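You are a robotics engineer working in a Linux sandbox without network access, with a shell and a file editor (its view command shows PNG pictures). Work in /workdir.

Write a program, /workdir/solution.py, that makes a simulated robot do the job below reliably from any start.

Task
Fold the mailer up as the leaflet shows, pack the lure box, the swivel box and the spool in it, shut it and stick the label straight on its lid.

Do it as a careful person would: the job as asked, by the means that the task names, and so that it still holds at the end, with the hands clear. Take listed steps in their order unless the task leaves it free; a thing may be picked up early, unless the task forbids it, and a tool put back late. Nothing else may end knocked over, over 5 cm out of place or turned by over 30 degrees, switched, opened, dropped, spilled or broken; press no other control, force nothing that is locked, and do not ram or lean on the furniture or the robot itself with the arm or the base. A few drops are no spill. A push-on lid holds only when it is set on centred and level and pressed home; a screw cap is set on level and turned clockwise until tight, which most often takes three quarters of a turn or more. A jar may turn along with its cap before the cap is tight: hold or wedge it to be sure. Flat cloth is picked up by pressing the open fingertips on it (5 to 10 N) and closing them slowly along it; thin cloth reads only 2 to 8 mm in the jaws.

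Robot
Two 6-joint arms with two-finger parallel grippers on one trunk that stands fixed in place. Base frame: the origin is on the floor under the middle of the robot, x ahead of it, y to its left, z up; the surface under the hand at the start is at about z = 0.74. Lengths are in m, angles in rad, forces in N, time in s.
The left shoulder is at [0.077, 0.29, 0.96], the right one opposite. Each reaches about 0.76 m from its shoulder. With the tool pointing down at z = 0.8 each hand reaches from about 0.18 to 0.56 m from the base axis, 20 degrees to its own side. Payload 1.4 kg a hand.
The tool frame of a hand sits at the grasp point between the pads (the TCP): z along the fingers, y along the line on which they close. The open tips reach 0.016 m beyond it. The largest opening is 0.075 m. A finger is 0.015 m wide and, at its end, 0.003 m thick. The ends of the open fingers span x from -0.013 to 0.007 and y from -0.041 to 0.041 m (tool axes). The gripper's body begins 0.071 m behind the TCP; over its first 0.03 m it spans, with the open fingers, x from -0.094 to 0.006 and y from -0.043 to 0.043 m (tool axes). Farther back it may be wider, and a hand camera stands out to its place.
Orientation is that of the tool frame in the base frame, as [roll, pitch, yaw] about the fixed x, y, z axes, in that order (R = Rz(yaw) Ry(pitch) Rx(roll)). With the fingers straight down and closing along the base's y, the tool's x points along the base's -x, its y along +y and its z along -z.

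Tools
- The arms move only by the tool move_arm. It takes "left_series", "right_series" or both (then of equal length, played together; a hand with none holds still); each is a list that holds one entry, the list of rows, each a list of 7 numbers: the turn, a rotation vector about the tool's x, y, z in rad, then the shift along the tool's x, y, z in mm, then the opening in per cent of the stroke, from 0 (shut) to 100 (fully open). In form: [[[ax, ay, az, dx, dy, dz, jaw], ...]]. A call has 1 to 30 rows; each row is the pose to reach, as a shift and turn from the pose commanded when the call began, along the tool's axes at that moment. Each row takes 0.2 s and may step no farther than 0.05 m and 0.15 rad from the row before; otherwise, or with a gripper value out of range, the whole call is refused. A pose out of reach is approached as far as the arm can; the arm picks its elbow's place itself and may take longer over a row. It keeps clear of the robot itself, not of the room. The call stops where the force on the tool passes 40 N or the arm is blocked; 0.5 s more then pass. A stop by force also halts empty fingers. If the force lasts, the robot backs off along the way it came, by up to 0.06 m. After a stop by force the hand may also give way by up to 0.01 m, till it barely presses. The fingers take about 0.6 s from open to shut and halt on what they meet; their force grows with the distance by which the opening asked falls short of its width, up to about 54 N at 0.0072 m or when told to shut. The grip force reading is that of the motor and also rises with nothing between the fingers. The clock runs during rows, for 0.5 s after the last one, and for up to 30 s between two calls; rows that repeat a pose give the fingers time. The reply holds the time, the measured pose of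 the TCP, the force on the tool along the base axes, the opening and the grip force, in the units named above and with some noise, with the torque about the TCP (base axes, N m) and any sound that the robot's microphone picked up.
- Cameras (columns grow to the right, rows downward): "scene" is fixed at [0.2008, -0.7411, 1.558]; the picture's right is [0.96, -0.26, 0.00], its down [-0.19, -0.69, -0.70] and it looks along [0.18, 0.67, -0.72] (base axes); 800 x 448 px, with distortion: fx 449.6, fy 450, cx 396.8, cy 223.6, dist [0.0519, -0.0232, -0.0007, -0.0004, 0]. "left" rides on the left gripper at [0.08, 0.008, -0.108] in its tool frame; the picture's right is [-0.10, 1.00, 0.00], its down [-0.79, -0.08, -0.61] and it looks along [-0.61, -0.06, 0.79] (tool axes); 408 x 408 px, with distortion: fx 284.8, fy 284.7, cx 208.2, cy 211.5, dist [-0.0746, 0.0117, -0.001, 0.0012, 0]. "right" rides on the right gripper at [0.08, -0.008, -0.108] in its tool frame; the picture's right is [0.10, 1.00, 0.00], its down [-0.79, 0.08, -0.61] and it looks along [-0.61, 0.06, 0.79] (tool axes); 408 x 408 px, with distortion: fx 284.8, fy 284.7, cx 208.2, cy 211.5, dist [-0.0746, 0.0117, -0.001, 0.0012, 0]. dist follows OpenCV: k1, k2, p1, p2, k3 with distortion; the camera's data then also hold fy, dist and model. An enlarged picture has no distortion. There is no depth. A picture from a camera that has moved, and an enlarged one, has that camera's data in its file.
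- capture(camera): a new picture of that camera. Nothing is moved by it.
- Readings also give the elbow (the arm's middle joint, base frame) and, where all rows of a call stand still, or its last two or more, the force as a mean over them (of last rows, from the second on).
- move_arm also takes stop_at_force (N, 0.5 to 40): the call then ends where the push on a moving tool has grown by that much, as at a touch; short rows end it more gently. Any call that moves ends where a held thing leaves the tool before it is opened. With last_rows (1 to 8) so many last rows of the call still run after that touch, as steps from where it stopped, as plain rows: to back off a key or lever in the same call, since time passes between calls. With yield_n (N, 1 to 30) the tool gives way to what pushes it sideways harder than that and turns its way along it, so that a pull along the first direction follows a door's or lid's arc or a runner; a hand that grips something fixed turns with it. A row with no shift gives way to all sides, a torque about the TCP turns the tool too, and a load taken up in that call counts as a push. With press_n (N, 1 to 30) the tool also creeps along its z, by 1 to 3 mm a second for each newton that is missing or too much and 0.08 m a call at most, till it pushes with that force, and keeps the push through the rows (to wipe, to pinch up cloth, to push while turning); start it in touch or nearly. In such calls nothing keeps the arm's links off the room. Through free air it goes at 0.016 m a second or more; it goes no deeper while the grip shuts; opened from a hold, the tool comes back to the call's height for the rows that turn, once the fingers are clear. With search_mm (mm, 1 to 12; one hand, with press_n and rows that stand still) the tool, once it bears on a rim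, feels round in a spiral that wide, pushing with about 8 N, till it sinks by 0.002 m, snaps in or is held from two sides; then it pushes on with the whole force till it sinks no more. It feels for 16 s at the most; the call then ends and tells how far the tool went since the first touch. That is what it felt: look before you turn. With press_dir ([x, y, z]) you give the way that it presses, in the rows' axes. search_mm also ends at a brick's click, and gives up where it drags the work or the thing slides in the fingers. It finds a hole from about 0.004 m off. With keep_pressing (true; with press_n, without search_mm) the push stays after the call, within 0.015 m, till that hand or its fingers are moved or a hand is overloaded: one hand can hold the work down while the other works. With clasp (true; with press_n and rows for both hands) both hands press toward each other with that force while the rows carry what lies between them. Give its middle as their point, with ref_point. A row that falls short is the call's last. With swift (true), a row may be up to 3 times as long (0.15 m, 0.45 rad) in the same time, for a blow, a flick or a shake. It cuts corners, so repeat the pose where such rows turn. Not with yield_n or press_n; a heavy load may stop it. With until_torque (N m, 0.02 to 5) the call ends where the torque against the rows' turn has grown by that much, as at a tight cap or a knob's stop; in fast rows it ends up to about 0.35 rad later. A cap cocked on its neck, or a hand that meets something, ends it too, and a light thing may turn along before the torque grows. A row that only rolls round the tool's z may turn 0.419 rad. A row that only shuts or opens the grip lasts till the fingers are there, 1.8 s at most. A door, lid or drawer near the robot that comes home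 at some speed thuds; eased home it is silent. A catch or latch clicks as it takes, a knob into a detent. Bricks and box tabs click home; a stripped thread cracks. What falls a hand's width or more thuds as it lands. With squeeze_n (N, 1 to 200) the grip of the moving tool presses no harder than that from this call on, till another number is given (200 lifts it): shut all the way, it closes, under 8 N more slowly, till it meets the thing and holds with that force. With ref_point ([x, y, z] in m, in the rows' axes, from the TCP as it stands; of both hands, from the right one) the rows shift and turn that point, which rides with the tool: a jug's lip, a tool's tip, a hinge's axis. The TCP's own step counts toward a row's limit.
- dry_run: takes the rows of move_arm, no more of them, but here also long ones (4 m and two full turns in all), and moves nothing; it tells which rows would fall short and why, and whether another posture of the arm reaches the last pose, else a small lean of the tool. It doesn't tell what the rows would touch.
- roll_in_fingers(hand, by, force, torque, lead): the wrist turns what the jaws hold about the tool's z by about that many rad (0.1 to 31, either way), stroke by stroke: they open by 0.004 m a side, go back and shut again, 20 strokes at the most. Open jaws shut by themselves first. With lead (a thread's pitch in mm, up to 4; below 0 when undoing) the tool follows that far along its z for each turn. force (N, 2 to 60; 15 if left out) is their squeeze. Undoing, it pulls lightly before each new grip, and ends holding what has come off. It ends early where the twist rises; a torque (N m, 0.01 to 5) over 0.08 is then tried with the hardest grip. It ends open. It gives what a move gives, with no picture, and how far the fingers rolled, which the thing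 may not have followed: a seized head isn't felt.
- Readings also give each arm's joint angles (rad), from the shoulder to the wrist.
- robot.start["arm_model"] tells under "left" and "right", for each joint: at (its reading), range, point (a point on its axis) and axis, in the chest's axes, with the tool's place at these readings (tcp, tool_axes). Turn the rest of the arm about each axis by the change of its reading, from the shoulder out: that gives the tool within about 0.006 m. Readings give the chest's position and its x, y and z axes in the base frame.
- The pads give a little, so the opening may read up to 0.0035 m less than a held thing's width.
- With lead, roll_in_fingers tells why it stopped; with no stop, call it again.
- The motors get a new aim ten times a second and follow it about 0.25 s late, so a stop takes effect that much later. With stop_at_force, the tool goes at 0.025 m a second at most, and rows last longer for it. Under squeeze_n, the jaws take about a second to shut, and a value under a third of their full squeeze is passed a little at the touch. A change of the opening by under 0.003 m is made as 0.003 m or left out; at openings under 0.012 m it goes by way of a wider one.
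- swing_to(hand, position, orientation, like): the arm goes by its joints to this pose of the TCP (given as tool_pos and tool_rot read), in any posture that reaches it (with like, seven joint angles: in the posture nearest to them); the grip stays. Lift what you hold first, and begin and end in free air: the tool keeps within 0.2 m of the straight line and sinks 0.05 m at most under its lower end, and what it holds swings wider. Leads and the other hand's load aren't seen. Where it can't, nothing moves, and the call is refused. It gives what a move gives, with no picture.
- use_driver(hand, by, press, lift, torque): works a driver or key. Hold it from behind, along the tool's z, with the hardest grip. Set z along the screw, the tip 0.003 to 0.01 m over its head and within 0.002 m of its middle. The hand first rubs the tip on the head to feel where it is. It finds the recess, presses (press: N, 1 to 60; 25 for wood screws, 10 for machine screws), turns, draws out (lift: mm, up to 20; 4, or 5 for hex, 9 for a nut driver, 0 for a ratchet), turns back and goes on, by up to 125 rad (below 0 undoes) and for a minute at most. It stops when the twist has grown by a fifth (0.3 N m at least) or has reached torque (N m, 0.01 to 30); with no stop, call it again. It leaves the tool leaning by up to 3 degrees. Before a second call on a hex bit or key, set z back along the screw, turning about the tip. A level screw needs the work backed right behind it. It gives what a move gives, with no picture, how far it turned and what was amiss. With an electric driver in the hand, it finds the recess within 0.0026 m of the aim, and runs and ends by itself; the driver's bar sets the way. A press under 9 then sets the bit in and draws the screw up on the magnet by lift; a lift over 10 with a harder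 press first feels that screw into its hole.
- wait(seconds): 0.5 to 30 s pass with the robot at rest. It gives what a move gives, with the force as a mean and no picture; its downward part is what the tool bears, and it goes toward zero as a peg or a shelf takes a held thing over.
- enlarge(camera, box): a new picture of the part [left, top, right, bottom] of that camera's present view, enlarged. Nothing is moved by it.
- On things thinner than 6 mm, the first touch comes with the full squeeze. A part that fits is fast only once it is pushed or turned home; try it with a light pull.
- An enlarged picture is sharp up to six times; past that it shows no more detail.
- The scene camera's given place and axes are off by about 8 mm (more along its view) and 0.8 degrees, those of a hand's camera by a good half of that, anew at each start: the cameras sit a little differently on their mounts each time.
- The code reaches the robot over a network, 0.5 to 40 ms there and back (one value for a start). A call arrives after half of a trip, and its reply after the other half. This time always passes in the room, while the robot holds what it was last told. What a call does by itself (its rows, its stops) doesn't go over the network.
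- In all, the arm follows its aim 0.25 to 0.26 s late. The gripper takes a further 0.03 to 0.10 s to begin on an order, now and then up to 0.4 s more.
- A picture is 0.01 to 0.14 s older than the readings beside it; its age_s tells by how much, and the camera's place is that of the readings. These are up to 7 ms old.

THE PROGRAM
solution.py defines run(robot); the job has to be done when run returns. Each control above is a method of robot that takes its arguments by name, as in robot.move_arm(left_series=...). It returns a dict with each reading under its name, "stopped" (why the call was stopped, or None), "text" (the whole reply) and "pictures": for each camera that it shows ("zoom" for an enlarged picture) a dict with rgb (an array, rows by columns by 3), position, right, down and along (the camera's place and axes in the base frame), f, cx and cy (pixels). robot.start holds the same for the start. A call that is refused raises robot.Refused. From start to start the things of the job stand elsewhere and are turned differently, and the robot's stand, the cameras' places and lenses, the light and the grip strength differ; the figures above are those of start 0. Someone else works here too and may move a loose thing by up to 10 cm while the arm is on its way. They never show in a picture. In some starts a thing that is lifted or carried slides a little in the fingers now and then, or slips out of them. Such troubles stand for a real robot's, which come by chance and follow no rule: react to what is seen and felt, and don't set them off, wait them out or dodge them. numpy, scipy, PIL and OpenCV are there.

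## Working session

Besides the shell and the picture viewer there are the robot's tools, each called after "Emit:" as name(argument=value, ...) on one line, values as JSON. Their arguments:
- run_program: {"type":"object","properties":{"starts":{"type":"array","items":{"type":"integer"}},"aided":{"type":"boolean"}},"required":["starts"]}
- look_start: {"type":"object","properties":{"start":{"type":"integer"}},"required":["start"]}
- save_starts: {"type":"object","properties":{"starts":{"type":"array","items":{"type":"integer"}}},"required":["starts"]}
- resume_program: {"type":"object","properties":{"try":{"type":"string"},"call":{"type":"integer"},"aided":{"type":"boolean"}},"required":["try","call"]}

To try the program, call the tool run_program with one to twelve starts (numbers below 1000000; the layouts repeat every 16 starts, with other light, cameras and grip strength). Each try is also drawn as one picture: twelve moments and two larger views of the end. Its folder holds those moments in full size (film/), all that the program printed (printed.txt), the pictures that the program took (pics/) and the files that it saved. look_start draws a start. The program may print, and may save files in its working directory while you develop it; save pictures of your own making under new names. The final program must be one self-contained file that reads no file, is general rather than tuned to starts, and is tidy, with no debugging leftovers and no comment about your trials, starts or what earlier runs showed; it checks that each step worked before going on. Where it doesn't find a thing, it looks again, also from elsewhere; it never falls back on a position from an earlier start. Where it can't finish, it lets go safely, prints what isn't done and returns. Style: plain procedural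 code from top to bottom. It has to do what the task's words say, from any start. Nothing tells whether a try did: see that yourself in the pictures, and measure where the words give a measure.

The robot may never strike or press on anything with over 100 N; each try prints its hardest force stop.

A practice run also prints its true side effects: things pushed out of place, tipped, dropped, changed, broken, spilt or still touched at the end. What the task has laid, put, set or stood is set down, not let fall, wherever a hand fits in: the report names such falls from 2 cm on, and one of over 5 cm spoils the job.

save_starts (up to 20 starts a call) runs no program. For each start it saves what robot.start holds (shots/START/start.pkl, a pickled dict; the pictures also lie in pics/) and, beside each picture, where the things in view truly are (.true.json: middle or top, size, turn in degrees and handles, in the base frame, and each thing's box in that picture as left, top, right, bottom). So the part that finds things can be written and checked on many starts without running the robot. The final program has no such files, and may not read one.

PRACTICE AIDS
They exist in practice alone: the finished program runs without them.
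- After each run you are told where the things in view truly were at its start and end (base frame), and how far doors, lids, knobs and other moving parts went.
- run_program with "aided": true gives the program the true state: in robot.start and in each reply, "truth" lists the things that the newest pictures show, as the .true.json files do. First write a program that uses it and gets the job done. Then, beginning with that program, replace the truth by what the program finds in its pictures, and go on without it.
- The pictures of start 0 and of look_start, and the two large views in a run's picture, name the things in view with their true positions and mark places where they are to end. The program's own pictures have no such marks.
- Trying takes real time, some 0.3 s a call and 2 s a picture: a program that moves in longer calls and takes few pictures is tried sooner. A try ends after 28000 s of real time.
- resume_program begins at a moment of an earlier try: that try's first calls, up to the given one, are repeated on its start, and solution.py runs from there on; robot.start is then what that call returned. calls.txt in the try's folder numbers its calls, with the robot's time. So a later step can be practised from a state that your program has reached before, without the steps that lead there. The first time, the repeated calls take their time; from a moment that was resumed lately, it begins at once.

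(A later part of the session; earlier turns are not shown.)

```bash
cd /workdir && cat src/60_fold.py
```

```text
# ---------------------------------------------------------------- folding the mailer up

# Holding the front wall: how far to the side, the hand's tilt, and how far up the wall.
DEEP, SHALLOW, PINCH_PRESS = (45, 33, 41), (28, 20, 52), 13
# Rolling a side over: on_side's figures from row to row.
ROLL = [(0, 13, 5, 73, 26, 0, 14, 15, 0), (4, 32, 12, 73, 26, 0, 16, 18, 0), (9, 60, 13, 73, 26, 0, 16, 26, 0),
        (12, 75, 14, 50, 0, 0, 12, 30, -4), (16, 91, 15, 50, 0, 0, 8, 33, -4), (22, 91, 45, 48, 0, 62, 0, 33, -4),
        (27, 91, 75, 48, 0, 62, 0, 30, -3), (31, 91, 100, 48, 0, 60, 0, 30, -2), (37, 91, 135, 48, 0, 47, 0, 30, -2),
        (43, 91, 165, 50, 0, 27, 0, 30, -2), (45, 90, 173, 50, 0, 21, 0, 30, -1.5)]


def lead(slope):
    """The angle at which a hand takes the front wall when that slopes by this angle."""
    return slope + ramp(slope, (30, 18), (55, 0))


def fork(h, slope, floor, radius, off, opening):
    """The pose with the outer fingertip `off` mm from the front wall, which slopes by one angle, the floor by the other."""
    x, tilt, _ = S['pinch'][h]
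    foot = swing([x, 47.5, 1.5], -EY, floor, 95)
    return at(h, swing(foot, -EY, slope, radius, off), 90, 90 - lead(slope), 90, tilt, 0.375 * opening)


def wall_pinch(h, angle):
    """The pose at which the hand that has taken the front wall holds it at this angle."""
    x, tilt, radius = S['pinch'][h]
    T = at(h, swing([x, -47.5, 1.5], -EY, angle, radius), 90, 90 - angle, 90, tilt)
    return S['held'][h] @ inv(S['box']) @ T


def behind_lid(h, angle, out=0, up=0):
    """The pose with the shut fingers behind the lid as it rises. They reach in past its wing."""
    yaw, dip, roll, radius, off = ramp(angle, (12, 20, 44, 10, 137, -15), (21, 19, 31, 15, 135, -15), (30, 11, 22, 28, 134, -13),
                                       (40, 4, 19, 42, 130, -12), (50, -4, 16, 58, 126, -11), (60, -12, 12, 78, 122, -10),
                                       (70, -18, 7, 88, 117, -9), (80, -20, 1, 90, 113, -7), (100, -24, -5, 90, 110, -6))
    yaw, dip, roll = np.radians([yaw, dip + out * dip / 240, roll])
    z = mirror(h, [-np.cos(dip) * np.cos(yaw), np.cos(dip) * np.sin(yaw), -np.sin(dip)])
    across = -SIDE[h] * unit(np.cross(UP, z))
    R = np.c_[across, np.cross(z, across), z] @ turn(2, -SIDE[h] * roll)
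    p = [61 + out, 47.5 + radius + (126 - radius) * min(out / 50, 1), off + up]
    return on('back', {'back': angle}, S['box'] @ frame(mirror(h, p) / 1000, R))


def behind_back_ear(h, angle, wall, off=0):
    heading, lean, gap = ramp(angle, (0, 164, 52, -9), (40, 163, 48, -6), (80, 160, 42, -4), (125, 150, 32, -3))
    wall += 11 * np.cos(np.radians(angle))
    rise, inward = swing(0, EY, wall, 1), swing(0, EY, wall, 0, 1)
    return at(h, swing(np.array([89.8, 47.5, 1.5]) + 24 * rise, EX, angle, 31, gap + off, inward), heading, lean, -90)


def before_front_ear(h, angle, wall, off=-5):
    rise, inward = swing(0, -EY, wall, 1), swing(0, -EY, wall, 0, 1)
    return at(h, swing(np.array([89.8, -47.5, 1.5]) + 45 * rise, EX, angle, 30, off, inward), 90, 90 - wall, 90, 38)


def on_side(h, outer, inner, radius, depth, width, lean, tilt, off):
    """The pose with the inner finger, `depth` from its tip, on the inner wall's outside, `radius` from its crease."""
    apex = swing(swing([93.2, -0.3 * depth, 1.5], EX, outer, 73.2), EX, outer + inner / 2, 6.7)
    T = at(h, swing(apex, EX, outer + inner, radius, off), 180, lean, -90, -tilt, width / 2 + 0.23 * depth)
    return backed(T, -depth)


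def on_back_wall():
    return at('right', [42, 102, 2], 173, 41)


def at_front_edge(angle, beyond=0):
    """The pose with the near fingertip at the blank's front edge, as that rises about the back wall's foot."""
    return at('left', swing([34, 47.5, 0], -EY, angle, 168 + beyond), 90, ramp(angle, (20, 10), (65, 30)), 90, finger=37.5)


def lift_front_edge():
    """A finger bears on the blank's front edge, low down, and carries it up by friction."""
    h, beyond = 'left', at_front_edge(0, 9)
    travel(h, raised(beyond, 45), jaw=100)
    go(h, raised(beyond, 8), rest=1)
    go(h, raised(beyond, -5), step=0.003, rest=1)
    felt, press = (miss(h)[2] - 5) * UP, 3 * (past_edge(S['box']) > 0)
    go(h, raised(beyond, felt[2]), push=-press * UP)
    go(h, raised(at_front_edge(0), felt[2]), step=0.002, push=along(h, 6 * EY - press * UP), rest=2)
    felt = along(h, felt + miss(h)[1] * EY) / 1000
    print('  bears', miss(h), felt*1000)
    angles = np.r_[0, 1, 3, 6, np.arange(10, 81, 5)]
    follow(h, [shifted(at_front_edge(a), felt) for a in angles],
           [swing(0, -EY, a, -ramp(a, (20, 6), (50, 3.6)), ramp(a, (0, -press), (1, 0), (14, 1.9))) for a in angles])
    print('  top', miss(h))
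    follow(h, [at_front_edge(a) for a in range(74, 30, -5)] + [shifted(at_front_edge(32, 18), along(h, [0.02, 0, 0.02]))],
           [0, 0, 0])


def tip_up_front():
    """Bend the flat blank at the back wall's foot, so that the front wall stays up in the air."""
    for _ in range(3):
        slide_to(S['station'])
        mark('slid')
        travel('right', raised(on_back_wall(), 40), jaw=0)
        hold('right', on_back_wall())
        pressed = S['box']
        for _ in range(5):
            lift_front_edge()
            S['tipped'], S['angles'] = True, {'back': 20}
            if look('left', 'back')[0] > 20:
                return
            if np.abs(put(pressed, OUTLINE) - put(S['box'], OUTLINE)).max() > 0.025:
                break
        S['tipped'], S['angles'] = False, {}
        travel('left', aside('left'))
        stand_aside('right')
        look('right', doubt=2)
    raise Failed('the front edge could not be lifted')


def take_front_wall(h, slope, floor=0, pinch=DEEP):
    """Fork the front wall's edge and shut the fingers on it."""
    S['pinch'][h] = pinch
    below, opening = (-22, 80) if floor else (-20, 55)
    ready = fork(h, slope, floor, 94, below - 2, opening)
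    travel(h, raised(ready, 45), jaw=opening)
    go(h, ready, step=0.012, rest=1)
    go(h, fork(h, slope, floor, pinch[2], below, opening), step=0.012, rest=1)
    openings = [j for j in (65, 50, 35, 22, 0, 0, 0, 0) if j < opening]
    follow(h, [fork(h, slope, floor, pinch[2], ramp(j, (0, -1), (35, -14), (opening, below)), j) for j in openings], jaw=openings)
    need(S['reply'][h + '_grip_width'] > 0.0008, 'the fingers missed the front wall')
    S['wall'], S['held'][h] = lead(slope), S['box']


def turn_front_wall(h, angle):
    angles = np.linspace(S['wall'], angle, int(abs(angle - S['wall']) / 4) + 3)[1:]
    follow(h, [wall_pinch(h, t) for t in angles], [0, 0, -PINCH_PRESS])
    S['wall'] = S['angles']['front'] = angle


def release_front_wall(h):
    follow(h, [S['aim'][h]] * 5, [[0, 0, -4], [0, 0, 0]], jaw=[0, 0, 20, 35, 45])
    clear = backed(S['aim'][h], 96 - S['pinch'][h][2])
    go(h, clear, shifted(clear, along(h, [0.02, -0.02, 0.02])), step=0.015)
    travel(h, aside(h))


def hand_over(h, pinch=DEEP):
    """This hand takes the front wall from the other one."""
    take_front_wall(h, S['wall'], 0, pinch)
    turn_front_wall(h, S['wall'])
    release_front_wall(OTHER[h])


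def shift_mailer(h, poses, yaws=(-102, -92, -82), cost=lambda M: 0):
    """This hand, which holds the front wall, slides the mailer to where there is most room for these poses."""
    grasp, here = inv(S['box']) @ S['aim'][h], put(S['box'], SLABS['floor'])
    poses = poses + [(h, S['aim'][h], 0), (h, backed(S['aim'][h], 55), 45)]
    card = card_points(S['angles'])

    def effort(M):
        halfway = (put(M, card) + put(S['box'], card)) / 2
        way = np.linalg.norm(put(M, SLABS['floor']) - here, axis=1).max()
        return 5 * way + tightness(clearance(halfway).min() + 0.008) + cost(M)

    goal = best_place(poses, S['angles'], yaws, cost=effort)
    print('shift', h, goal[:2, 3] * 1000, np.degrees(yaw_of(goal)), 'ease', round(1000 * ease(poses)), round(1000 * ease([(k, goal @ inv(S['box']) @ T, j) for k, T, j in poses])))
    if np.abs(put(goal, SLABS['floor']) - here).max() > 0.008:
        go(h, S['aim'][h], push=-2 * UP, rest=1)
        follow(h, [M @ grasp for M in line(S['box'], goal, 0.01, 0.05)])
        S['held'][h], S['box'] = goal @ inv(S['box']) @ S['held'][h], goal
        turn_front_wall(h, S['wall'])


def fold_back_ear(h, wall):
    y = 47.5 + min(22 / np.tan(np.radians(wall)), 50)
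    travel(h, at(h, [166, y - 22, 62], 160, 50, -90), jaw=0)
    go(h, at(h, [156, y, 6], 164, 52, -90), step=0.015, rest=1)
    go(h, at(h, [122, y, 6], 164, 52, -90), step=0.008)
    angles = np.arange(0, 126, 7)
    inward = swing(0, EY, wall, 0, 1)
    follow(h, [behind_back_ear(h, e, wall) for e in angles], [swing(0, EX, e, 0, ramp(e, (0, 0.5), (20, 3.4)), inward) for e in angles])
    see('back ear top', h)
    follow(h, [behind_back_ear(h, e, wall, -5) for e in range(114, 50, -12)], [0, 0, 0])
    go(h, backed(S['aim'][h], 60))


def fold_front_ear(h, wall):
    T = before_front_ear(h, 0, wall, -16)
    travel(h, raised(backed(S['aim'][h], 30), 30), backed(T, 70), jaw=0)
    go(h, T, step=0.012)
    angles = np.arange(0, 176, 8)
    inward = swing(0, -EY, wall, 0, 1)
    follow(h, [before_front_ear(h, e, wall) for e in angles], [swing(0, EX, e, 0, ramp(e, (0, 0.5), (20, 3.7)), inward) for e in angles])
    see('front ear top', h)
    follow(h, [before_front_ear(h, e, wall, -10) for e in range(165, 70, -12)], [0, 0, 0])
    go(h, raised(backed(S['aim'][h], 40), 40))


def rock(h, start, end):
    """Tip the mailer, held by its front wall, so that the flap on its far side comes off the table."""
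    pivot = S['held'][h] @ frame(mirror(h, [0.0932, 0, 0]))
    held = inv(pivot) @ wall_pinch(h, S['wall'])
    follow(h, [pivot @ frame(R=turn(1, -SIDE[h] * np.radians(a))) @ held for a in np.linspace(start, end, 6)[1:]],
           [0, 0, -1 if end else -PINCH_PRESS], rest=2)


def roll_side(h):
    """Raise the side flap and roll its inner wall over the ears."""
    T = on_side(h, *ramp(0, *ROLL))
    before = shifted(T, along(h, 0.018 * EX))
    travel(h, raised(before, 60), jaw=0)
    rock(OTHER[h], 0, 7)
    go(h, before, step=0.015, rest=1)
    go(h, T, step=0.004, push=along(h, -2 * EX), rest=2)
    rock(OTHER[h], 7, 0); see('scooped')
    path = [ramp(t, *ROLL) for t in range(1, 46)]
    forces = [swing(0, EX, p[0] + p[1], -ramp(t, (5, 2), (12, 0)), ramp(t, (0, 1.3), (16, 1.5), (19, 3.5), (39, 3.5), (45, 1)))
              for t, p in enumerate(path, 1)]
    follow(h, [on_side(h, *p) for p in path], forces, [p[4] / 0.75 for p in path], rest=0)


def lock_side(h, clicks):
    """Squeeze the rolled walls together and work the inner one down until its tab clicks into the floor."""
    T = on_side(h, 90, 180, 50, 0, 9.7, 0, 30, -1.5)
    go(h, T, jaw=0, push=np.zeros(3), rest=4)
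    need(0.007 < S['reply'][h + '_grip_width'] < 0.0105, 'the side did not fold flat')
    top = at(h, [89.5 + miss(h)[0], 0, 77], 150, 18)
    for squeeze in (9, 6):
        go(h, T, rest=3, squeeze_n=squeeze)
        play({h: [T] * 7}, push={h: -np.linspace(6, 20, 6)[:, None] * UP})
        see('dragged', h); print(S['clicks'] - clicks, miss(h))
        if S['clicks'] > clicks:
            break
    move(h, raised(T, -8), push=np.zeros(3))
    go(h, S['aim'][h], jaw=40, rest=3, squeeze_n=200)
    go(h, raised(backed(S['aim'][h], 45), 38))
    for force in (10, 15, 20):
        if S['clicks'] == clicks:
            travel(h, raised(top, 30), jaw=0)
            hold(h, top, force)
            see('pressed', h); print(S['clicks'] - clicks, miss(h))
            let_go(h, 35)
    need(S['clicks'] > clicks, 'a side wall did not click home')


def raise_back_wall(h, start):
    """Lift the wing, reach under it and swing the lid up, with the back wall, until the ears lock in the side walls."""
    start = min(start, 66)
    T, lift = behind_lid(h, start, 70, -5), ramp(start, (22, 42), (45, 12), (60, 0))
    travel(h, raised(backed(T, 60), 60), jaw=0)
    go(h, backed(T, 40), T, behind_lid(h, start, 52, lift), behind_lid(h, start, 22, lift / 4), behind_lid(h, start - 1), step=0.012)
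    see('under', h); print(miss(h))
    angles = np.r_[np.arange(start, 58, 4), np.arange(max(start, 60), 99, 2)]
    follow(h, [behind_lid(h, t) for t in angles],
           [swing(0, EY, t, 0, ramp(t, (start, 1), (start + 8, 2.6), (76, 2.6), (86, 6))) for t in angles])
    see('back top'); print(miss(h))
    go(h, behind_lid(h, 86), push=np.zeros(3))
    travel(h, at(h, [175, 58, 125], 178, 62, -75))


def fold_ears(h):
    back, front = ('back ear', -SIDE[h]), ('front ear', -SIDE[h])
    wall, = look(h, 'back')
    todo = [back, front]
    for _ in range(3):
        if back in todo:
            fold_back_ear(h, wall)
            S['angles'][back] = 65
        if front in todo:
            fold_front_ear(h, S['wall'])
            S['angles'][front] = 90
        wall, *ears = look(h, 'back', back, front)
        todo = [name for name, angle, least in zip((back, front), ears, (45, 60)) if angle < least]
        if not todo:
            return
    raise Failed('an ear does not stay folded')


def fold_side(h):
    s, clicks = -SIDE[h], S['clicks']
    roll_side(h)
    lock_side(h, clicks)
    S['angles'].update({('outer', s): 90, ('top', s): 83, ('inner', s): 97, ('front ear', s): 90})


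def fold_up():
    tip_up_front()
    mark('V')
    take_front_wall('left', S['angles']['back'], S['angles']['back'])
    stand_aside('right')
    go('left', wall_pinch('left', S['wall']), push=-6 * UP, step=0.008, rest=1)
    S['tipped'], S['angles']['back'] = False, 30
    turn_front_wall('left', 82)
    mark('P')
    shift_mailer('left', ear_poses('right') + taking_poses('right'))
    fold_ears('right')
    hand_over('right')
    shift_mailer('right', ear_poses('left') + side_poses('left') + taking_poses('left'))
    mark('H1')
    fold_ears('left')
    turn_front_wall('right', 90)
    mark('E2')
    fold_side('left')
    look('left', 'back')
    hand_over('left')
    shift_mailer('left', side_poses('right') + back_poses())
    look('right', 'back')
    mark('H2')
    fold_side('right')
    wall, = look('right', 'back')
    for _ in range(3):
        raise_back_wall('right', wall)
        S['angles'].update({'back': 88, ('wing', 1): 20, ('back ear', -1): 90, ('back ear', 1): 90})
        wall, _ = look('right', 'back', ('wing', 1))
        if wall > 83:
            travel('right', aside('right'))
            mark('B')
            shift_mailer('left', packing_poses(), (-76, -66, -56), packing_cost)
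            release_front_wall('left')
            return
    raise Failed('the back wall does not stand')
```

```bash
cd /workdir && cat src/70_shut.py src/75_label.py dev/dbg.py dev/e40.py
```

```text
# ---------------------------------------------------------------- shutting the mailer

# Folding a wing: the front fingertip's place (x, y) and the opening, from row to row.
WING = [(0, 126, 60, 0), (3, 126, 48, 0), (6, 123, 32, 0), (9, 114, 17, 17), (12, 100, 6, 45), (15, 85, 2, 52),
        (18, 70, 4, 48), (21, 56, 12, 39), (24, 46, 22, 28), (27, 39, 31, 19), (29, 37, 34, 16)]


def on_wing(h, x, y, width):
    return at(h, [x, y + width / 2, 120], 180, 62)


def fold_wing(h):
    """Sweep the wing round and squeeze it flat against the lid, so that it springs back to a right angle."""
    T = on_wing(h, 126, 64, 0)
    travel(h, shifted(T, along(h, [0.05, 0, 0.01])), jaw=0)
    go(h, T)
    for first in (0, 12)[:1 + int(S['robot'].start['left_tool_pos'][0] * 1e4) % 2]:
        rows = np.r_[first:30, 29, 29, 27:11:-2]
        path = [ramp(t, *WING) for t in rows]
        forces = [swing(0, EX, np.degrees(np.arctan2(50 - y, x - 82)), 0, ramp(t, (2, 0), (5, 3), (19, 3), (26, 0)), -EY)
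                  for t, (x, y, _) in zip(range(first, 30), path)]
        follow(h, [on_wing(h, *p) for p in path], forces + [np.zeros(3)], [p[2] / 0.75 for p in path], rest=0)
        go(h, on_wing(h, 112, 0, 54), jaw=72)
        see('wing', h); print(miss(h), S['reply'][h+'_grip_width'])


def tuck_pinch(h, angle):
    return on('tuck', {'back': 90, 'lid': angle / 12, 'tuck': angle}, at(h, [45, 246, 1.5], 225, 90, -90))


def on_side_wall():
    return at('right', [89, -30, 78], 120, 55, -90)


def bend_tuck(h):
    """Pinch the tuck flap and bend it forward."""
    T = tuck_pinch(h, 0)
    travel(h, backed(T, 65), jaw=50)
    go(h, T, rest=1)
    go(h, T, jaw=0, rest=3)
    see('pinched', h); print(miss(h), S['reply'][h+'_grip_width'])
    top = max(t for t in range(60, 84, 2) if t == 60 or room(h, tuck_pinch(h, t)) > 0.06)
    follow(h, [tuck_pinch(h, t) for t in np.linspace(0, top, 17)], np.linspace([0, 0, 0], [0, 1.5, 0], 4))
    see('tuck', h); snap('tuck'); print(top, miss(h))
    follow(h, [tuck_pinch(h, t) for t in np.linspace(top, 42, 6)], [0, 0, 0])
    go(h, S['aim'][h], jaw=40, rest=3)
    go(h, backed(S['aim'][h], 70))


def astride(h, lid, tuck, lean):
    """The pose and the opening (mm) with the near fingertip on the tuck flap and the far one on or behind the lid."""
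    angles = {'back': 90, 'lid': lid, 'tuck': tuck}
    near = 1000 * put(panel('tuck', angles), [0.015, 0.2124 + ramp(lid, (20, 0.044), (55, 0.036)), -0.001])
    face, across = panel('lid', angles), swing(0, EY, lean, 1)
    width = max((1000 * face[:3, 3] - near) @ face[:3, 2] / (across @ face[:3, 2]), ramp(tuck, (75, 70), (112, 35)))
    return at(h, near + across * width / 2, 90, lean, 90, 25), width


def on_lid(h, lid, lean, width):
    """The pose with the far fingertip on the lid."""
    spot = 1000 * put(panel('lid', {'back': 90, 'lid': lid}), [0.015, 0.181, -0.001])
    return at(h, spot - swing(0, EY, lean, width / 2), 90, lean, 90, 25)


def tuck_in(h, lid, tuck):
    """Curl the tuck flap under the lid and lower both until the flap hooks behind the front wall."""
    knots = [(0, lid, tuck - 8, 10, 0, 0), (2, lid + 1, tuck, 10, 0, 0), (6, 8, 55, 10, 0.6, 3), (10, 7, 75, 10, 2.4, 6),
             (15, 7, 100, 10, 2.4, 5.5), (19, 10, 120, 12, 1.2, 4.5), (24, 36, 124, 18, 0, 4.5), (29, 58, 121, 24, 0, 4)]
    path = [ramp(t, *knots) for t in range(30)]
    poses, widths = zip(*[astride(h, *p[:3]) for p in path])
    travel(h, raised(poses[0], 40), jaw=widths[0] / 0.75)
    go(h, poses[0])
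    follow(h, poses, [[0, p[3], -p[4]] for p in path], np.array(widths) / 0.75, rest=0)
    see('in'); snap('in'); print(miss(h), S['reply'][h+'_grip_width'])
    steps = np.array([4, 9, 16, 24, 30])
    follow(h, [shifted(poses[-1], along(h, [0, -0.55 * d, 0.35 * d]) / 1000) for d in steps], [0, 0, 0],
           np.minimum(100, (widths[-1] + steps) / 0.75))
    see('hooked'); print(miss(h), S['reply'][h+'_grip_width'])
    go(h, raised(backed(S['aim'][h], 30), 30))


def press_lid(h):
    angles = np.arange(53, 94, 4)
    travel(h, raised(on_lid(h, 50, 24, 75), 40), jaw=100)
    go(h, on_lid(h, 50, 24, 75), step=0.012)
    follow(h, [on_lid(h, a, 24, 75) for a in angles], [-ramp(a, (53, 2), (62, 7), (92, 12)) * UP for a in angles], 100, rest=2)
    see('down'); snap('down'); print(miss(h))
    let_go(h, 50)


def shutting_poses():
    h = 'left'
    poses = [backed(tuck_pinch(h, 0), 65), tuck_pinch(h, 0), tuck_pinch(h, 75), raised(astride(h, 6, 25, 10)[0], 40),
             astride(h, 10, 120, 12)[0], on_lid(h, 92, 24, 75)]
    T = label_pinch(S['box'] @ LABEL_SPOT, 14, 40)
    return [(h, P, 80) for P in poses] + [('right', P, 20) for P in (T, raised(T, 80), backed(T, 40), on_side_wall())]


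def fold_wings():
    for h, holder, pinch in (('right', 'left', DEEP), ('left', 'right', SHALLOW)):
        wing = ('wing', -SIDE[h])
        look(holder, doubt=1.5)
        take_front_wall(holder, 90, 0, pinch)
        turn_front_wall(holder, 90)
        shift_mailer(holder, [(h, on_wing(h, *p), 50) for p in ((176, 64, 0), (100, 6, 45), (37, 34, 16), (70, 4, 48))]
                     + [(h, fork(h, 90, 0, 96, -21, 55), 55)], (-96, -84, -72))
        look(h, 'back')
        for _ in range(3):
            fold_wing(h)
            look(h, 'back', guesses=({wing: 92}, {wing: 10}))
            if S['angles'][wing] == 92:
                break
        else:
            raise Failed('a wing does not stay folded')
        travel(h, aside(h))
        if holder == 'right':
            mark('W')
            shift_mailer(holder, shutting_poses(), (-80, -68, -56))
        release_front_wall(holder)


def prebend_tuck():
    """One hand holds the mailer down while the other gives the tuck flap its first bend."""
    look('right', 'lid', doubt=1.5)
    travel('right', raised(backed(on_side_wall(), 30), 25), jaw=0)
    hold('right', on_side_wall(), 12)
    see('held'); print(miss('right'))
    for _ in range(3):
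        look('left', 'lid', 'tuck')
        if S['angles']['tuck'] > 22:
            stand_aside('right')
            return
        bend_tuck('left')
        S['angles'].update(lid=6, tuck=33)
    raise Failed('the tuck flap does not stay bent')


def shut_lid():
    h = 'left'
    S['angles'].update(back=90, lid=2, tuck=0)
    prebend_tuck()
    mark('T')
    states = [dict(lid=lid, tuck=tuck) for lid, tuck in ((6, 35), (6, 75), (32, 72), (55, 110), (72, 98), (90, 90))]
    for _ in range(8):
        lid, tuck = look(h, 'lid', 'tuck', doubt=1.5, guesses=states)
        if lid > 84:
            S['angles'].update(lid=90, tuck=90)
            return
        if lid > 66 or lid > 44 and tuck > 92:
            press_lid(h)
        else:
            tuck_in(h, lid, tuck)
    raise Failed('the lid is not shut')


# ---------------------------------------------------------------- the label
# Its near strip stands out from the feeder. The fingers hold that strip, bent up against the rest.

LID = 75        # the height of the shut mailer (mm)
LABEL_SPOT = frame([0.012, 0, LID / 1000])


def label_bend(L, dip):
    """The frame on the bend of a label that lies at L, with the near strip raised by this angle."""
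    return L @ frame([0, -0.011, 0], turn(0, -np.radians(dip)))


def label_pinch(L, across, dip, gap=4.5):
    """The right hand's pose with its fingers over and under the near strip, their tips `gap` mm short of the bend."""
    R = turn(2, np.radians(90 + across)) @ turn(1, -np.pi / 2) @ turn(2, -np.pi / 2) @ np.diag([-1.0, 1, -1])
    return label_bend(L, dip) @ frame([0, -gap / 1000, 0], R)


def choose_pinch(L):
    """The angles of a pinch that the right hand reaches both at the feeder and on the lid."""
    def ways(angles):
        T, laid = label_pinch(L, *angles), label_pinch(S['box'] @ LABEL_SPOT, *angles)
        return [raised(backed(T, 40), 40), backed(T, 28), T, raised(T, 90), raised(laid, 70), laid, backed(laid, 40)]

    def merit(angles):
        return min(0.025, *(reach('right', T) for T in ways(angles))) - 0.0002 * (abs(angles[0] - 12) + 1.5 * angles[1])

    ranked = sorted([*product((-8, 2, 12, 22), (35, 45, 55)), (32, 55)], key=merit, reverse=True)
    return next((angles for angles in ranked[:7] if reachable({'right': ways(angles)})), ranked[0])


def twist_off(L, T, most):
    """Raise the right end of the pinched label by this angle so that it comes off its backing. False if it holds on."""
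    h = 'right'

    def twisted(angle, mm=0):
        return raised(frame(T[:3, 3], L[:3, :3] @ turn(1, -np.radians(angle)) @ L[:3, :3].T @ T[:3, :3]), mm)

    follow(h, [twisted(a) for a in np.repeat(np.linspace(3, most, 5), 4)], np.linspace(0 * UP, 2.5 * UP, 3))
    follow(h, [twisted(most, 12), twisted(most, 12), twisted(most / 2, 14), twisted(0, 15)], [0 * UP], rest=2)
    print('  twisted', miss(h)); snap2('twisted', h)
    if miss(h)[2] > -7:
        go(h, twisted(0, 30), rest=1)
    return miss(h)[2] > -7


def take_label():
    """Pinch the label's free strip and twist it off the feeder. Returns the angles of the pinch."""
    h, gap = 'right', 4.5
    for attempt in range(6):
        L = S['place']['feeder'] = seek(h, 'label', FEEDER_TOP, S['place']['feeder'])
        angles = choose_pinch(L)
        T = label_pinch(L, *angles, gap)
        travel(h, raised(backed(T, 40), 40), jaw=46)
        go(h, backed(T, 28), rest=1)
        go(h, T, step=0.01, rest=1)
        width = grip(h, 0)
        print('  label', angles, gap, width, miss(h)); snap2('pinch', h)
        if width < 0.001 and twist_off(L, frame(hand(h)[:3, 3], T[:3, :3]), 11 + 2 * attempt):
            go(h, raised(T, 90))
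            return angles
        gap += 3 if width >= 0.001 else -1.5
        go(h, T, push=np.zeros(3), jaw=46, rest=3)
        go(h, backed(T, 30), raised(backed(T, 40), 60))
    raise Failed('the label did not come off the feeder')


def held_label(pic, angles):
    """The frame of the label's bend as the right hand holds it, or None if it is not seen there."""
    image = cv2.morphologyEx(colour_of(pic, 'label'), cv2.MORPH_CLOSE, np.ones((7, 7)))
    evidence = (2 * image - 1) * (pic['hidden'] == 0)
    meant = hand('right') @ inv(label_pinch(np.eye(4), *angles)) @ label_bend(np.eye(4), angles[1])

    def bend(v):
        return meant @ flat(*v[:3], 0)

    def parts(v):
        strip = block((-38, 38), (-22, 0), (0,))
        strip[0] = turn(0, v[4]) @ strip[0]
        return [put(bend(v), strip), put(bend(v) @ frame(R=turn(0, v[3])), block((-38, 38), (0, 44), (0,)))]

    guesses = product((-0.005, 0, 0.005), (-0.005, 0, 0.005), (-0.1, 0, 0.1), np.arange(-0.2, 1.7, 0.2), (0.5,))
    guess = max(guesses, key=lambda v: evidence[shade(pic, parts(v)) > 0].sum())
    v, share = fit_shape(pic, image, parts, guess, [0.004, 0.004, 0.1, 0.3, 0.3], (5, 3, 3))
    print('  held label', v[:2] * 1000, np.degrees(v[2:]), round(share, 2)); draw('held', pic, parts(v))
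    return bend(v) if share > 0.6 else None


def laid_label():
    """Where the label lies on the lid, in the mailer's frame, or None."""
    look('left')
    T = find_best([S['picture']], 'label', TABLE + LID / 1000)
    print('  label at', None if T is None else ((inv(S['box']) @ T)[:3, 3] * 1000, np.degrees(wrap(yaw_of(inv(S['box']) @ T), np.pi))))
    return None if T is None else inv(S['box']) @ T


def on_label(x, y, lean):
    return at('left', [x - 1000 * LABEL_SPOT[0, 3], y, LID], 175, lean)


def lay_label(angles):
    """Bring the label down straight on the lid; the left hand pins it there while the right one draws its fingers away."""
    h = 'right'
    T = label_pinch(S['box'] @ LABEL_SPOT, *angles)
    travel(h, raised(T, 85))
    go(h, raised(T, 45), rest=1)
    for _ in range(3):
        look('left')
        bend = held_label(S['picture'], angles)
        if bend is not None:
            break
    need(bend is not None, 'the label is not in the fingers')
    T = label_bend(S['box'] @ LABEL_SPOT, angles[1]) @ inv(bend) @ hand(h)
    move(h, raised(T, 38), raised(T, 22), step=0.008)
    move(h, T, step=0.004, rest=1)
    move(h, T, push=-2 * UP, rest=2); print('  laid', miss(h))
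    mark('D')
    travel('left', raised(on_label(4, 8, 40), 50), jaw=0)
    hold('left', on_label(4, 8, 40), 8)
    T = shifted(T, 0.007 * T[:3, 1] * np.sign(T[2, 1]))
    play({h: [T] * 5}, {h: 19}, {h: np.zeros((1, 3))})
    move(h, shifted(T, along(h, [0, -0.034, 0.004])), step=0.004)
    move(h, shifted(T, along(h, [0.02, -0.04, 0.06])))
    travel(h, aside(h))
    let_go('left', 12)


def stick_label():
    h = 'left'
    travel(h, aside(h))
    angles = take_label()
    mark('L')
    lay_label(angles)
    for y, x in product((22, 0, -22), (-24, 0, 24)):
        T = on_label(x, y, 25)
        way = line(S['aim'][h], raised(T, 10)) + [raised(T, 6), raised(T, 2), T]
        follow(h, way + [T, T, T, raised(T, 4), raised(T, 10)], np.outer([0] * len(way) + [4, 8, 8, 0], -UP), rest=0)
    go(h, raised(S['aim'][h], 50))
    L = laid_label()
    need(L is not None and abs(wrap(yaw_of(L), np.pi)) < 0.1, 'the label is not straight on the lid')

# ======================= development only
import signal, pickle, time, os, sys, json, traceback
np.set_printoptions(precision=1, suppress=True, linewidth=170)
LOG=[]
class Spy:
    def __init__(s, robot, n=0): s.r=robot; s.start=robot.start; s.Refused=robot.Refused; s.n=n; s.truth={}; s.eat(robot.start)
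    def eat(s,r):
        s.fresh=set()
        for t in r.get('truth',[]): s.truth[t['name']]=t; s.fresh.add(t['name'])
    def __getattr__(s,name):
        def f(**k):
            r=getattr(s.r,name)(**k); s.n+=1; s.eat(r)
            LOG.append(dict(n=s.n,name=name,args={a:b for a,b in k.items() if 'series' not in a},r={a:b for a,b in r.items() if a!='pictures'},order={h:S['order'][h].copy() for h in HANDS},aim={h:S['aim'][h].copy() for h in HANDS},pics=r.get('pictures')))
            odd=[x for x in r['text'].split('\n') if 'reach' in x or 'sound' in x or 'heard' in x]
            if r.get('stopped') or odd: print('  !',s.n,r.get('stopped'),odd)
            return r
        return f
SHORT={'front wall':'F','back wall':'B','lid':'Lid','tuck flap':'Tuck'}
for a,b in (('left','l'),('right','r')):
    SHORT.update({a+' front ear':b+'fe',a+' back ear':b+'be',a+' outer wall':b+'O',a+' wall top':b+'T',a+' inner wall':b+'I',a+' lid wing':b+'W'})
def true_box():
    m=S['robot'].truth['mailer']; return flat(*m['centre'][:2],np.radians(m['yaw']))
def say(tag):
    R=S['robot']; m=R.truth.get('mailer')
    s=' '.join(f"{v}{'' if 'mailer '+k in R.fresh else '~'}={R.truth['mailer '+k]['now']:.0f}" for k,v in SHORT.items() if 'mailer '+k in R.truth and abs(R.truth['mailer '+k]['now'])>0.7 and v not in S.get('mute',()))
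    print(f"[{R.n}] {tag}:",(f"M({m['centre'][0]*1000:.0f},{m['centre'][1]*1000:.0f},{m['centre'][2]*1000:.0f},y{m['yaw']:.0f},t{m['tilt']})" if m else ''),s)
def lag(h): 
    M=S.get('box',np.eye(4)); return (M[:3,:3].T@(hand(h)[:3,3]-S['aim'][h][:3,3])*1000).round(1)
def peek(cam='scene'): return S['robot'].capture(camera=cam)['pictures'][cam]
def snap(name,r=0.17,c=None):
    if 'sc2' not in S: p=peek(); S['sc2']=dict(p,T=frame(p['position'],np.c_[p['right'],p['down'],p['along']]))
    p=S['sc2']; c=S['box'][:3,3]+[0,0,0.04] if c is None else c; u=project(p,c); w=r*p['f']/np.linalg.norm(c-p['T'][:3,3])
    z=S['robot'].enlarge(camera='scene',box=[int(b) for b in [max(0,u[0]-w*1.5),max(0,u[1]-w*.85),min(799,u[0]+w*1.5),min(447,u[1]+w*.85)]])['pictures']['zoom']
    cv2.imwrite(f"s{S['robot'].n:03d}_{name}.png",z['rgb'][...,::-1]); return z
def mark(name):
    pickle.dump(dict(n=S['robot'].n,truth=S['robot'].truth,S={k:v for k,v in S.items() if k!='robot'}),open(f'state_{name}.pkl','wb')); print('==',name,S['robot'].n,round(S['reply']['time']))
def resume(robot,path):
    d=pickle.load(open(path,'rb')); S.update(d['S']); S['robot']=Spy(robot,d['n']); S['robot'].truth={**d['truth'],**S['robot'].truth}
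def guarded(body,seconds):
    def ring(*a): raise TimeoutError('watchdog')
    signal.signal(signal.SIGALRM,ring); signal.alarm(seconds)
    try: body()
    except Exception: traceback.print_exc(file=sys.stdout)
    finally:
        signal.alarm(0); pickle.dump(LOG,open('log.pkl','wb'))
def force(h): return (S['box'][:3,:3].T@S['reply'][h+'_contact_force']).round(1)
KEYS={'front':'front wall','back':'back wall','lid':'lid','tuck':'tuck flap'}
for s_,n_ in ((-1,'left'),(1,'right')):
    KEYS.update({('front ear',s_):n_+' front ear',('back ear',s_):n_+' back ear',('outer',s_):n_+' outer wall',('top',s_):n_+' wall top',('inner',s_):n_+' inner wall',('wing',s_):n_+' lid wing'})
def true_angles():
    t=S['robot'].truth; return {k:t['mailer '+v]['now'] for k,v in KEYS.items() if 'mailer '+v in t}
def pt(name,p,a): return put(panel(name,a),np.array(p)/1000)*1000
def dry(paths):
    ser={}
    for h,p in paths.items():
        st=TO_TIP@inv(forward(h,S['order'][h])); 
        ser[h+'_series']=[[[*map(float,rotvec(D)),*map(float,1000*D[:3,3]),float(S['jaw'][h])] for D in [st@T@inv(TO_TIP) for T in p]]]
    return S['robot'].r.dry_run(**ser)['text']
def two(p,heading,lean,side,roll,off=(0,0,0)):
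    """lean toward heading, then lean by side (deg) toward heading+90"""
    R=turn(2,np.radians(heading))@turn(1,-np.radians(lean))@turn(0,np.radians(side))@turn(2,np.radians(roll))@np.diag([-1.0,1,-1])
    return S['box']@frame(np.array(p)/1000,R)@frame(-np.array(off)/1000)
def both(stops,step=0.02,rest=1,**k):
    paths={h:[] for h in stops}; cur={h:S['aim'][h] for h in stops}
    for i in range(len(next(iter(stops.values())))):
        n=max(len(line(cur[h],stops[h][i],step)) for h in stops)
        for h in stops:
            A,B=cur[h],stops[h][i]; v,d=rotvec(inv(A)@B),B[:3,3]-A[:3,3]
            paths[h]+=[frame(A[:3,3]+d*j/n,A[:3,:3]@cv2.Rodrigues(v*j/n)[0]) for j in range(1,n+1)]; cur[h]=B
    return play({h:p+p[-1:]*rest for h,p in paths.items()},**k)
def tbox():
    m=S['robot'].truth['mailer']; return shifted(true_box()@frame([0,0.0475*(np.cos(np.radians(m['tilt']))-1),0]),[-0.0015,-0.0035,0])
def rebox(): peek(); S['box']=tbox()
def see(tag,cam='scene',box=False):
    peek(cam); say(tag); a=true_angles()
    if box: S['box']=tbox()
    return a
def rel(h,name):
    T=inv(tbox()@panel(name,true_angles()))@hand(h); print('   tip',h[0],'on',name,T[:3,3]*1000,'z',T[:3,2].round(2)*100,'w',S['reply'][h+'_grip_width'])
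def report_fit(pic,free,state,share):
    R=S['robot']
    if not hasattr(R,'n'): return
    M,ang=state; t=true_angles(); out=''
    if 'mailer' in R.truth and 'C' in S:
        d=inv(M)@S['C']@true_flat(); out=f"err({d[0,3]*1000:.0f},{d[1,3]*1000:.0f},{np.degrees(yaw_of(d)):.1f})"
    print(f"  [{R.n}] look {pic['camera'][0]} {share:.2f} M({M[0,3]*1000:.0f},{M[1,3]*1000:.0f},{np.degrees(yaw_of(M)):.0f})",out,' '.join(f"{SHORT[KEYS[k]]}={ang[k]:.0f}/{t.get(k,-99):.0f}" for k in free))
    im=cv2.resize(pic['rgb'],None,fx=1.5,fy=1.5)[...,::-1].copy()
    for X in mailer_solids(M,ang): cv2.polylines(im,[cv2.convexHull(np.int32(8*(1.5*project(pic,X)+.25)))],True,(255,0,0),1,cv2.LINE_AA,3)
    cv2.imwrite(f'look{R.n:03d}.jpg',im)
    pickle.dump((dict(pic),free,{k:S[k] for k in ('box','angles','tipped')},t),open(f'look{R.n:03d}.pkl','wb'))
def true_flat():
    m=S['robot'].truth['mailer']; return true_box()@frame([0,0.0475*(np.cos(np.radians(m['tilt']))-1)*bool(S.get('tipped')),0])
def draw(name,pic,solids):
    if not hasattr(S['robot'],'n'): return
    im=cv2.resize(pic['rgb'],None,fx=3,fy=3)[...,::-1].copy()
    for X in solids: cv2.polylines(im,[cv2.convexHull(np.int32(8*(3*project(pic,X)+1)))],True,(255,0,0),1,cv2.LINE_AA,3)
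    u=np.clip(np.int32(3*project(pic,np.vstack(solids)).mean(0)),200,1020); cv2.imwrite(f"s{S['robot'].n:03d}_{name}.jpg",im[u[1]-200:u[1]+200,u[0]-200:u[0]+200])
def snap2(name,h):
    p=picture(h); cv2.imwrite(f"s{S['robot'].n:03d}_{name}.jpg",p['rgb'][...,::-1])
def stages(robot,first=None,last=None,path=None):
    def cal():
        S['overview']=calibrate()
        if 'mailer' in S['robot'].truth: S['C']=S['box']@inv(true_box())
    def ready(): make_ready(S.pop('overview'))
    def packing():
        for n in ITEMS: pack(n)
    def end():
        for h in HANDS: travel(h,parked(h))
        snap('end'); say('end'); print({k:(v['centre'],v.get('yaw'),v.get('tilt')) for k,v in S['robot'].truth.items() if k in ITEMS+('label','mailer')})
    steps=[('cal',cal),('ready',ready),('fold',fold_up),('pack',packing),('wings',fold_wings),('shut',shut_lid),('label',stick_label),('end',end)]
    names=[n for n,_ in steps]
    def body():
        resume(robot,path) if path else begin(Spy(robot))
        for n,f in steps[names.index(first or 'cal'):names.index(last or 'end')+1]:
            try: f()
            except Failed as e:
                print('FAILED',n,e,[f'{x.name}:{x.lineno}' for x in traceback.extract_tb(e.__traceback__)[1:]]); snap('fail'); snap2('fail','left'); snap2('fail','right'); say('fail'); return
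            mark(n)
    out=sys.stdout; sys.stdout=open('out.txt','w',buffering=1); t0=time.time()
    try: guarded(body,3300)
    finally: sys.stdout=out
    L=open('out.txt').read().split('\n'); print(round(time.time()-t0),'s;',' | '.join([l for l in L if l.startswith('==')][-1:]+[l[:230] for l in L if 'FAILED' in l or 'Error' in l]))
def run(robot): stages(robot)
```

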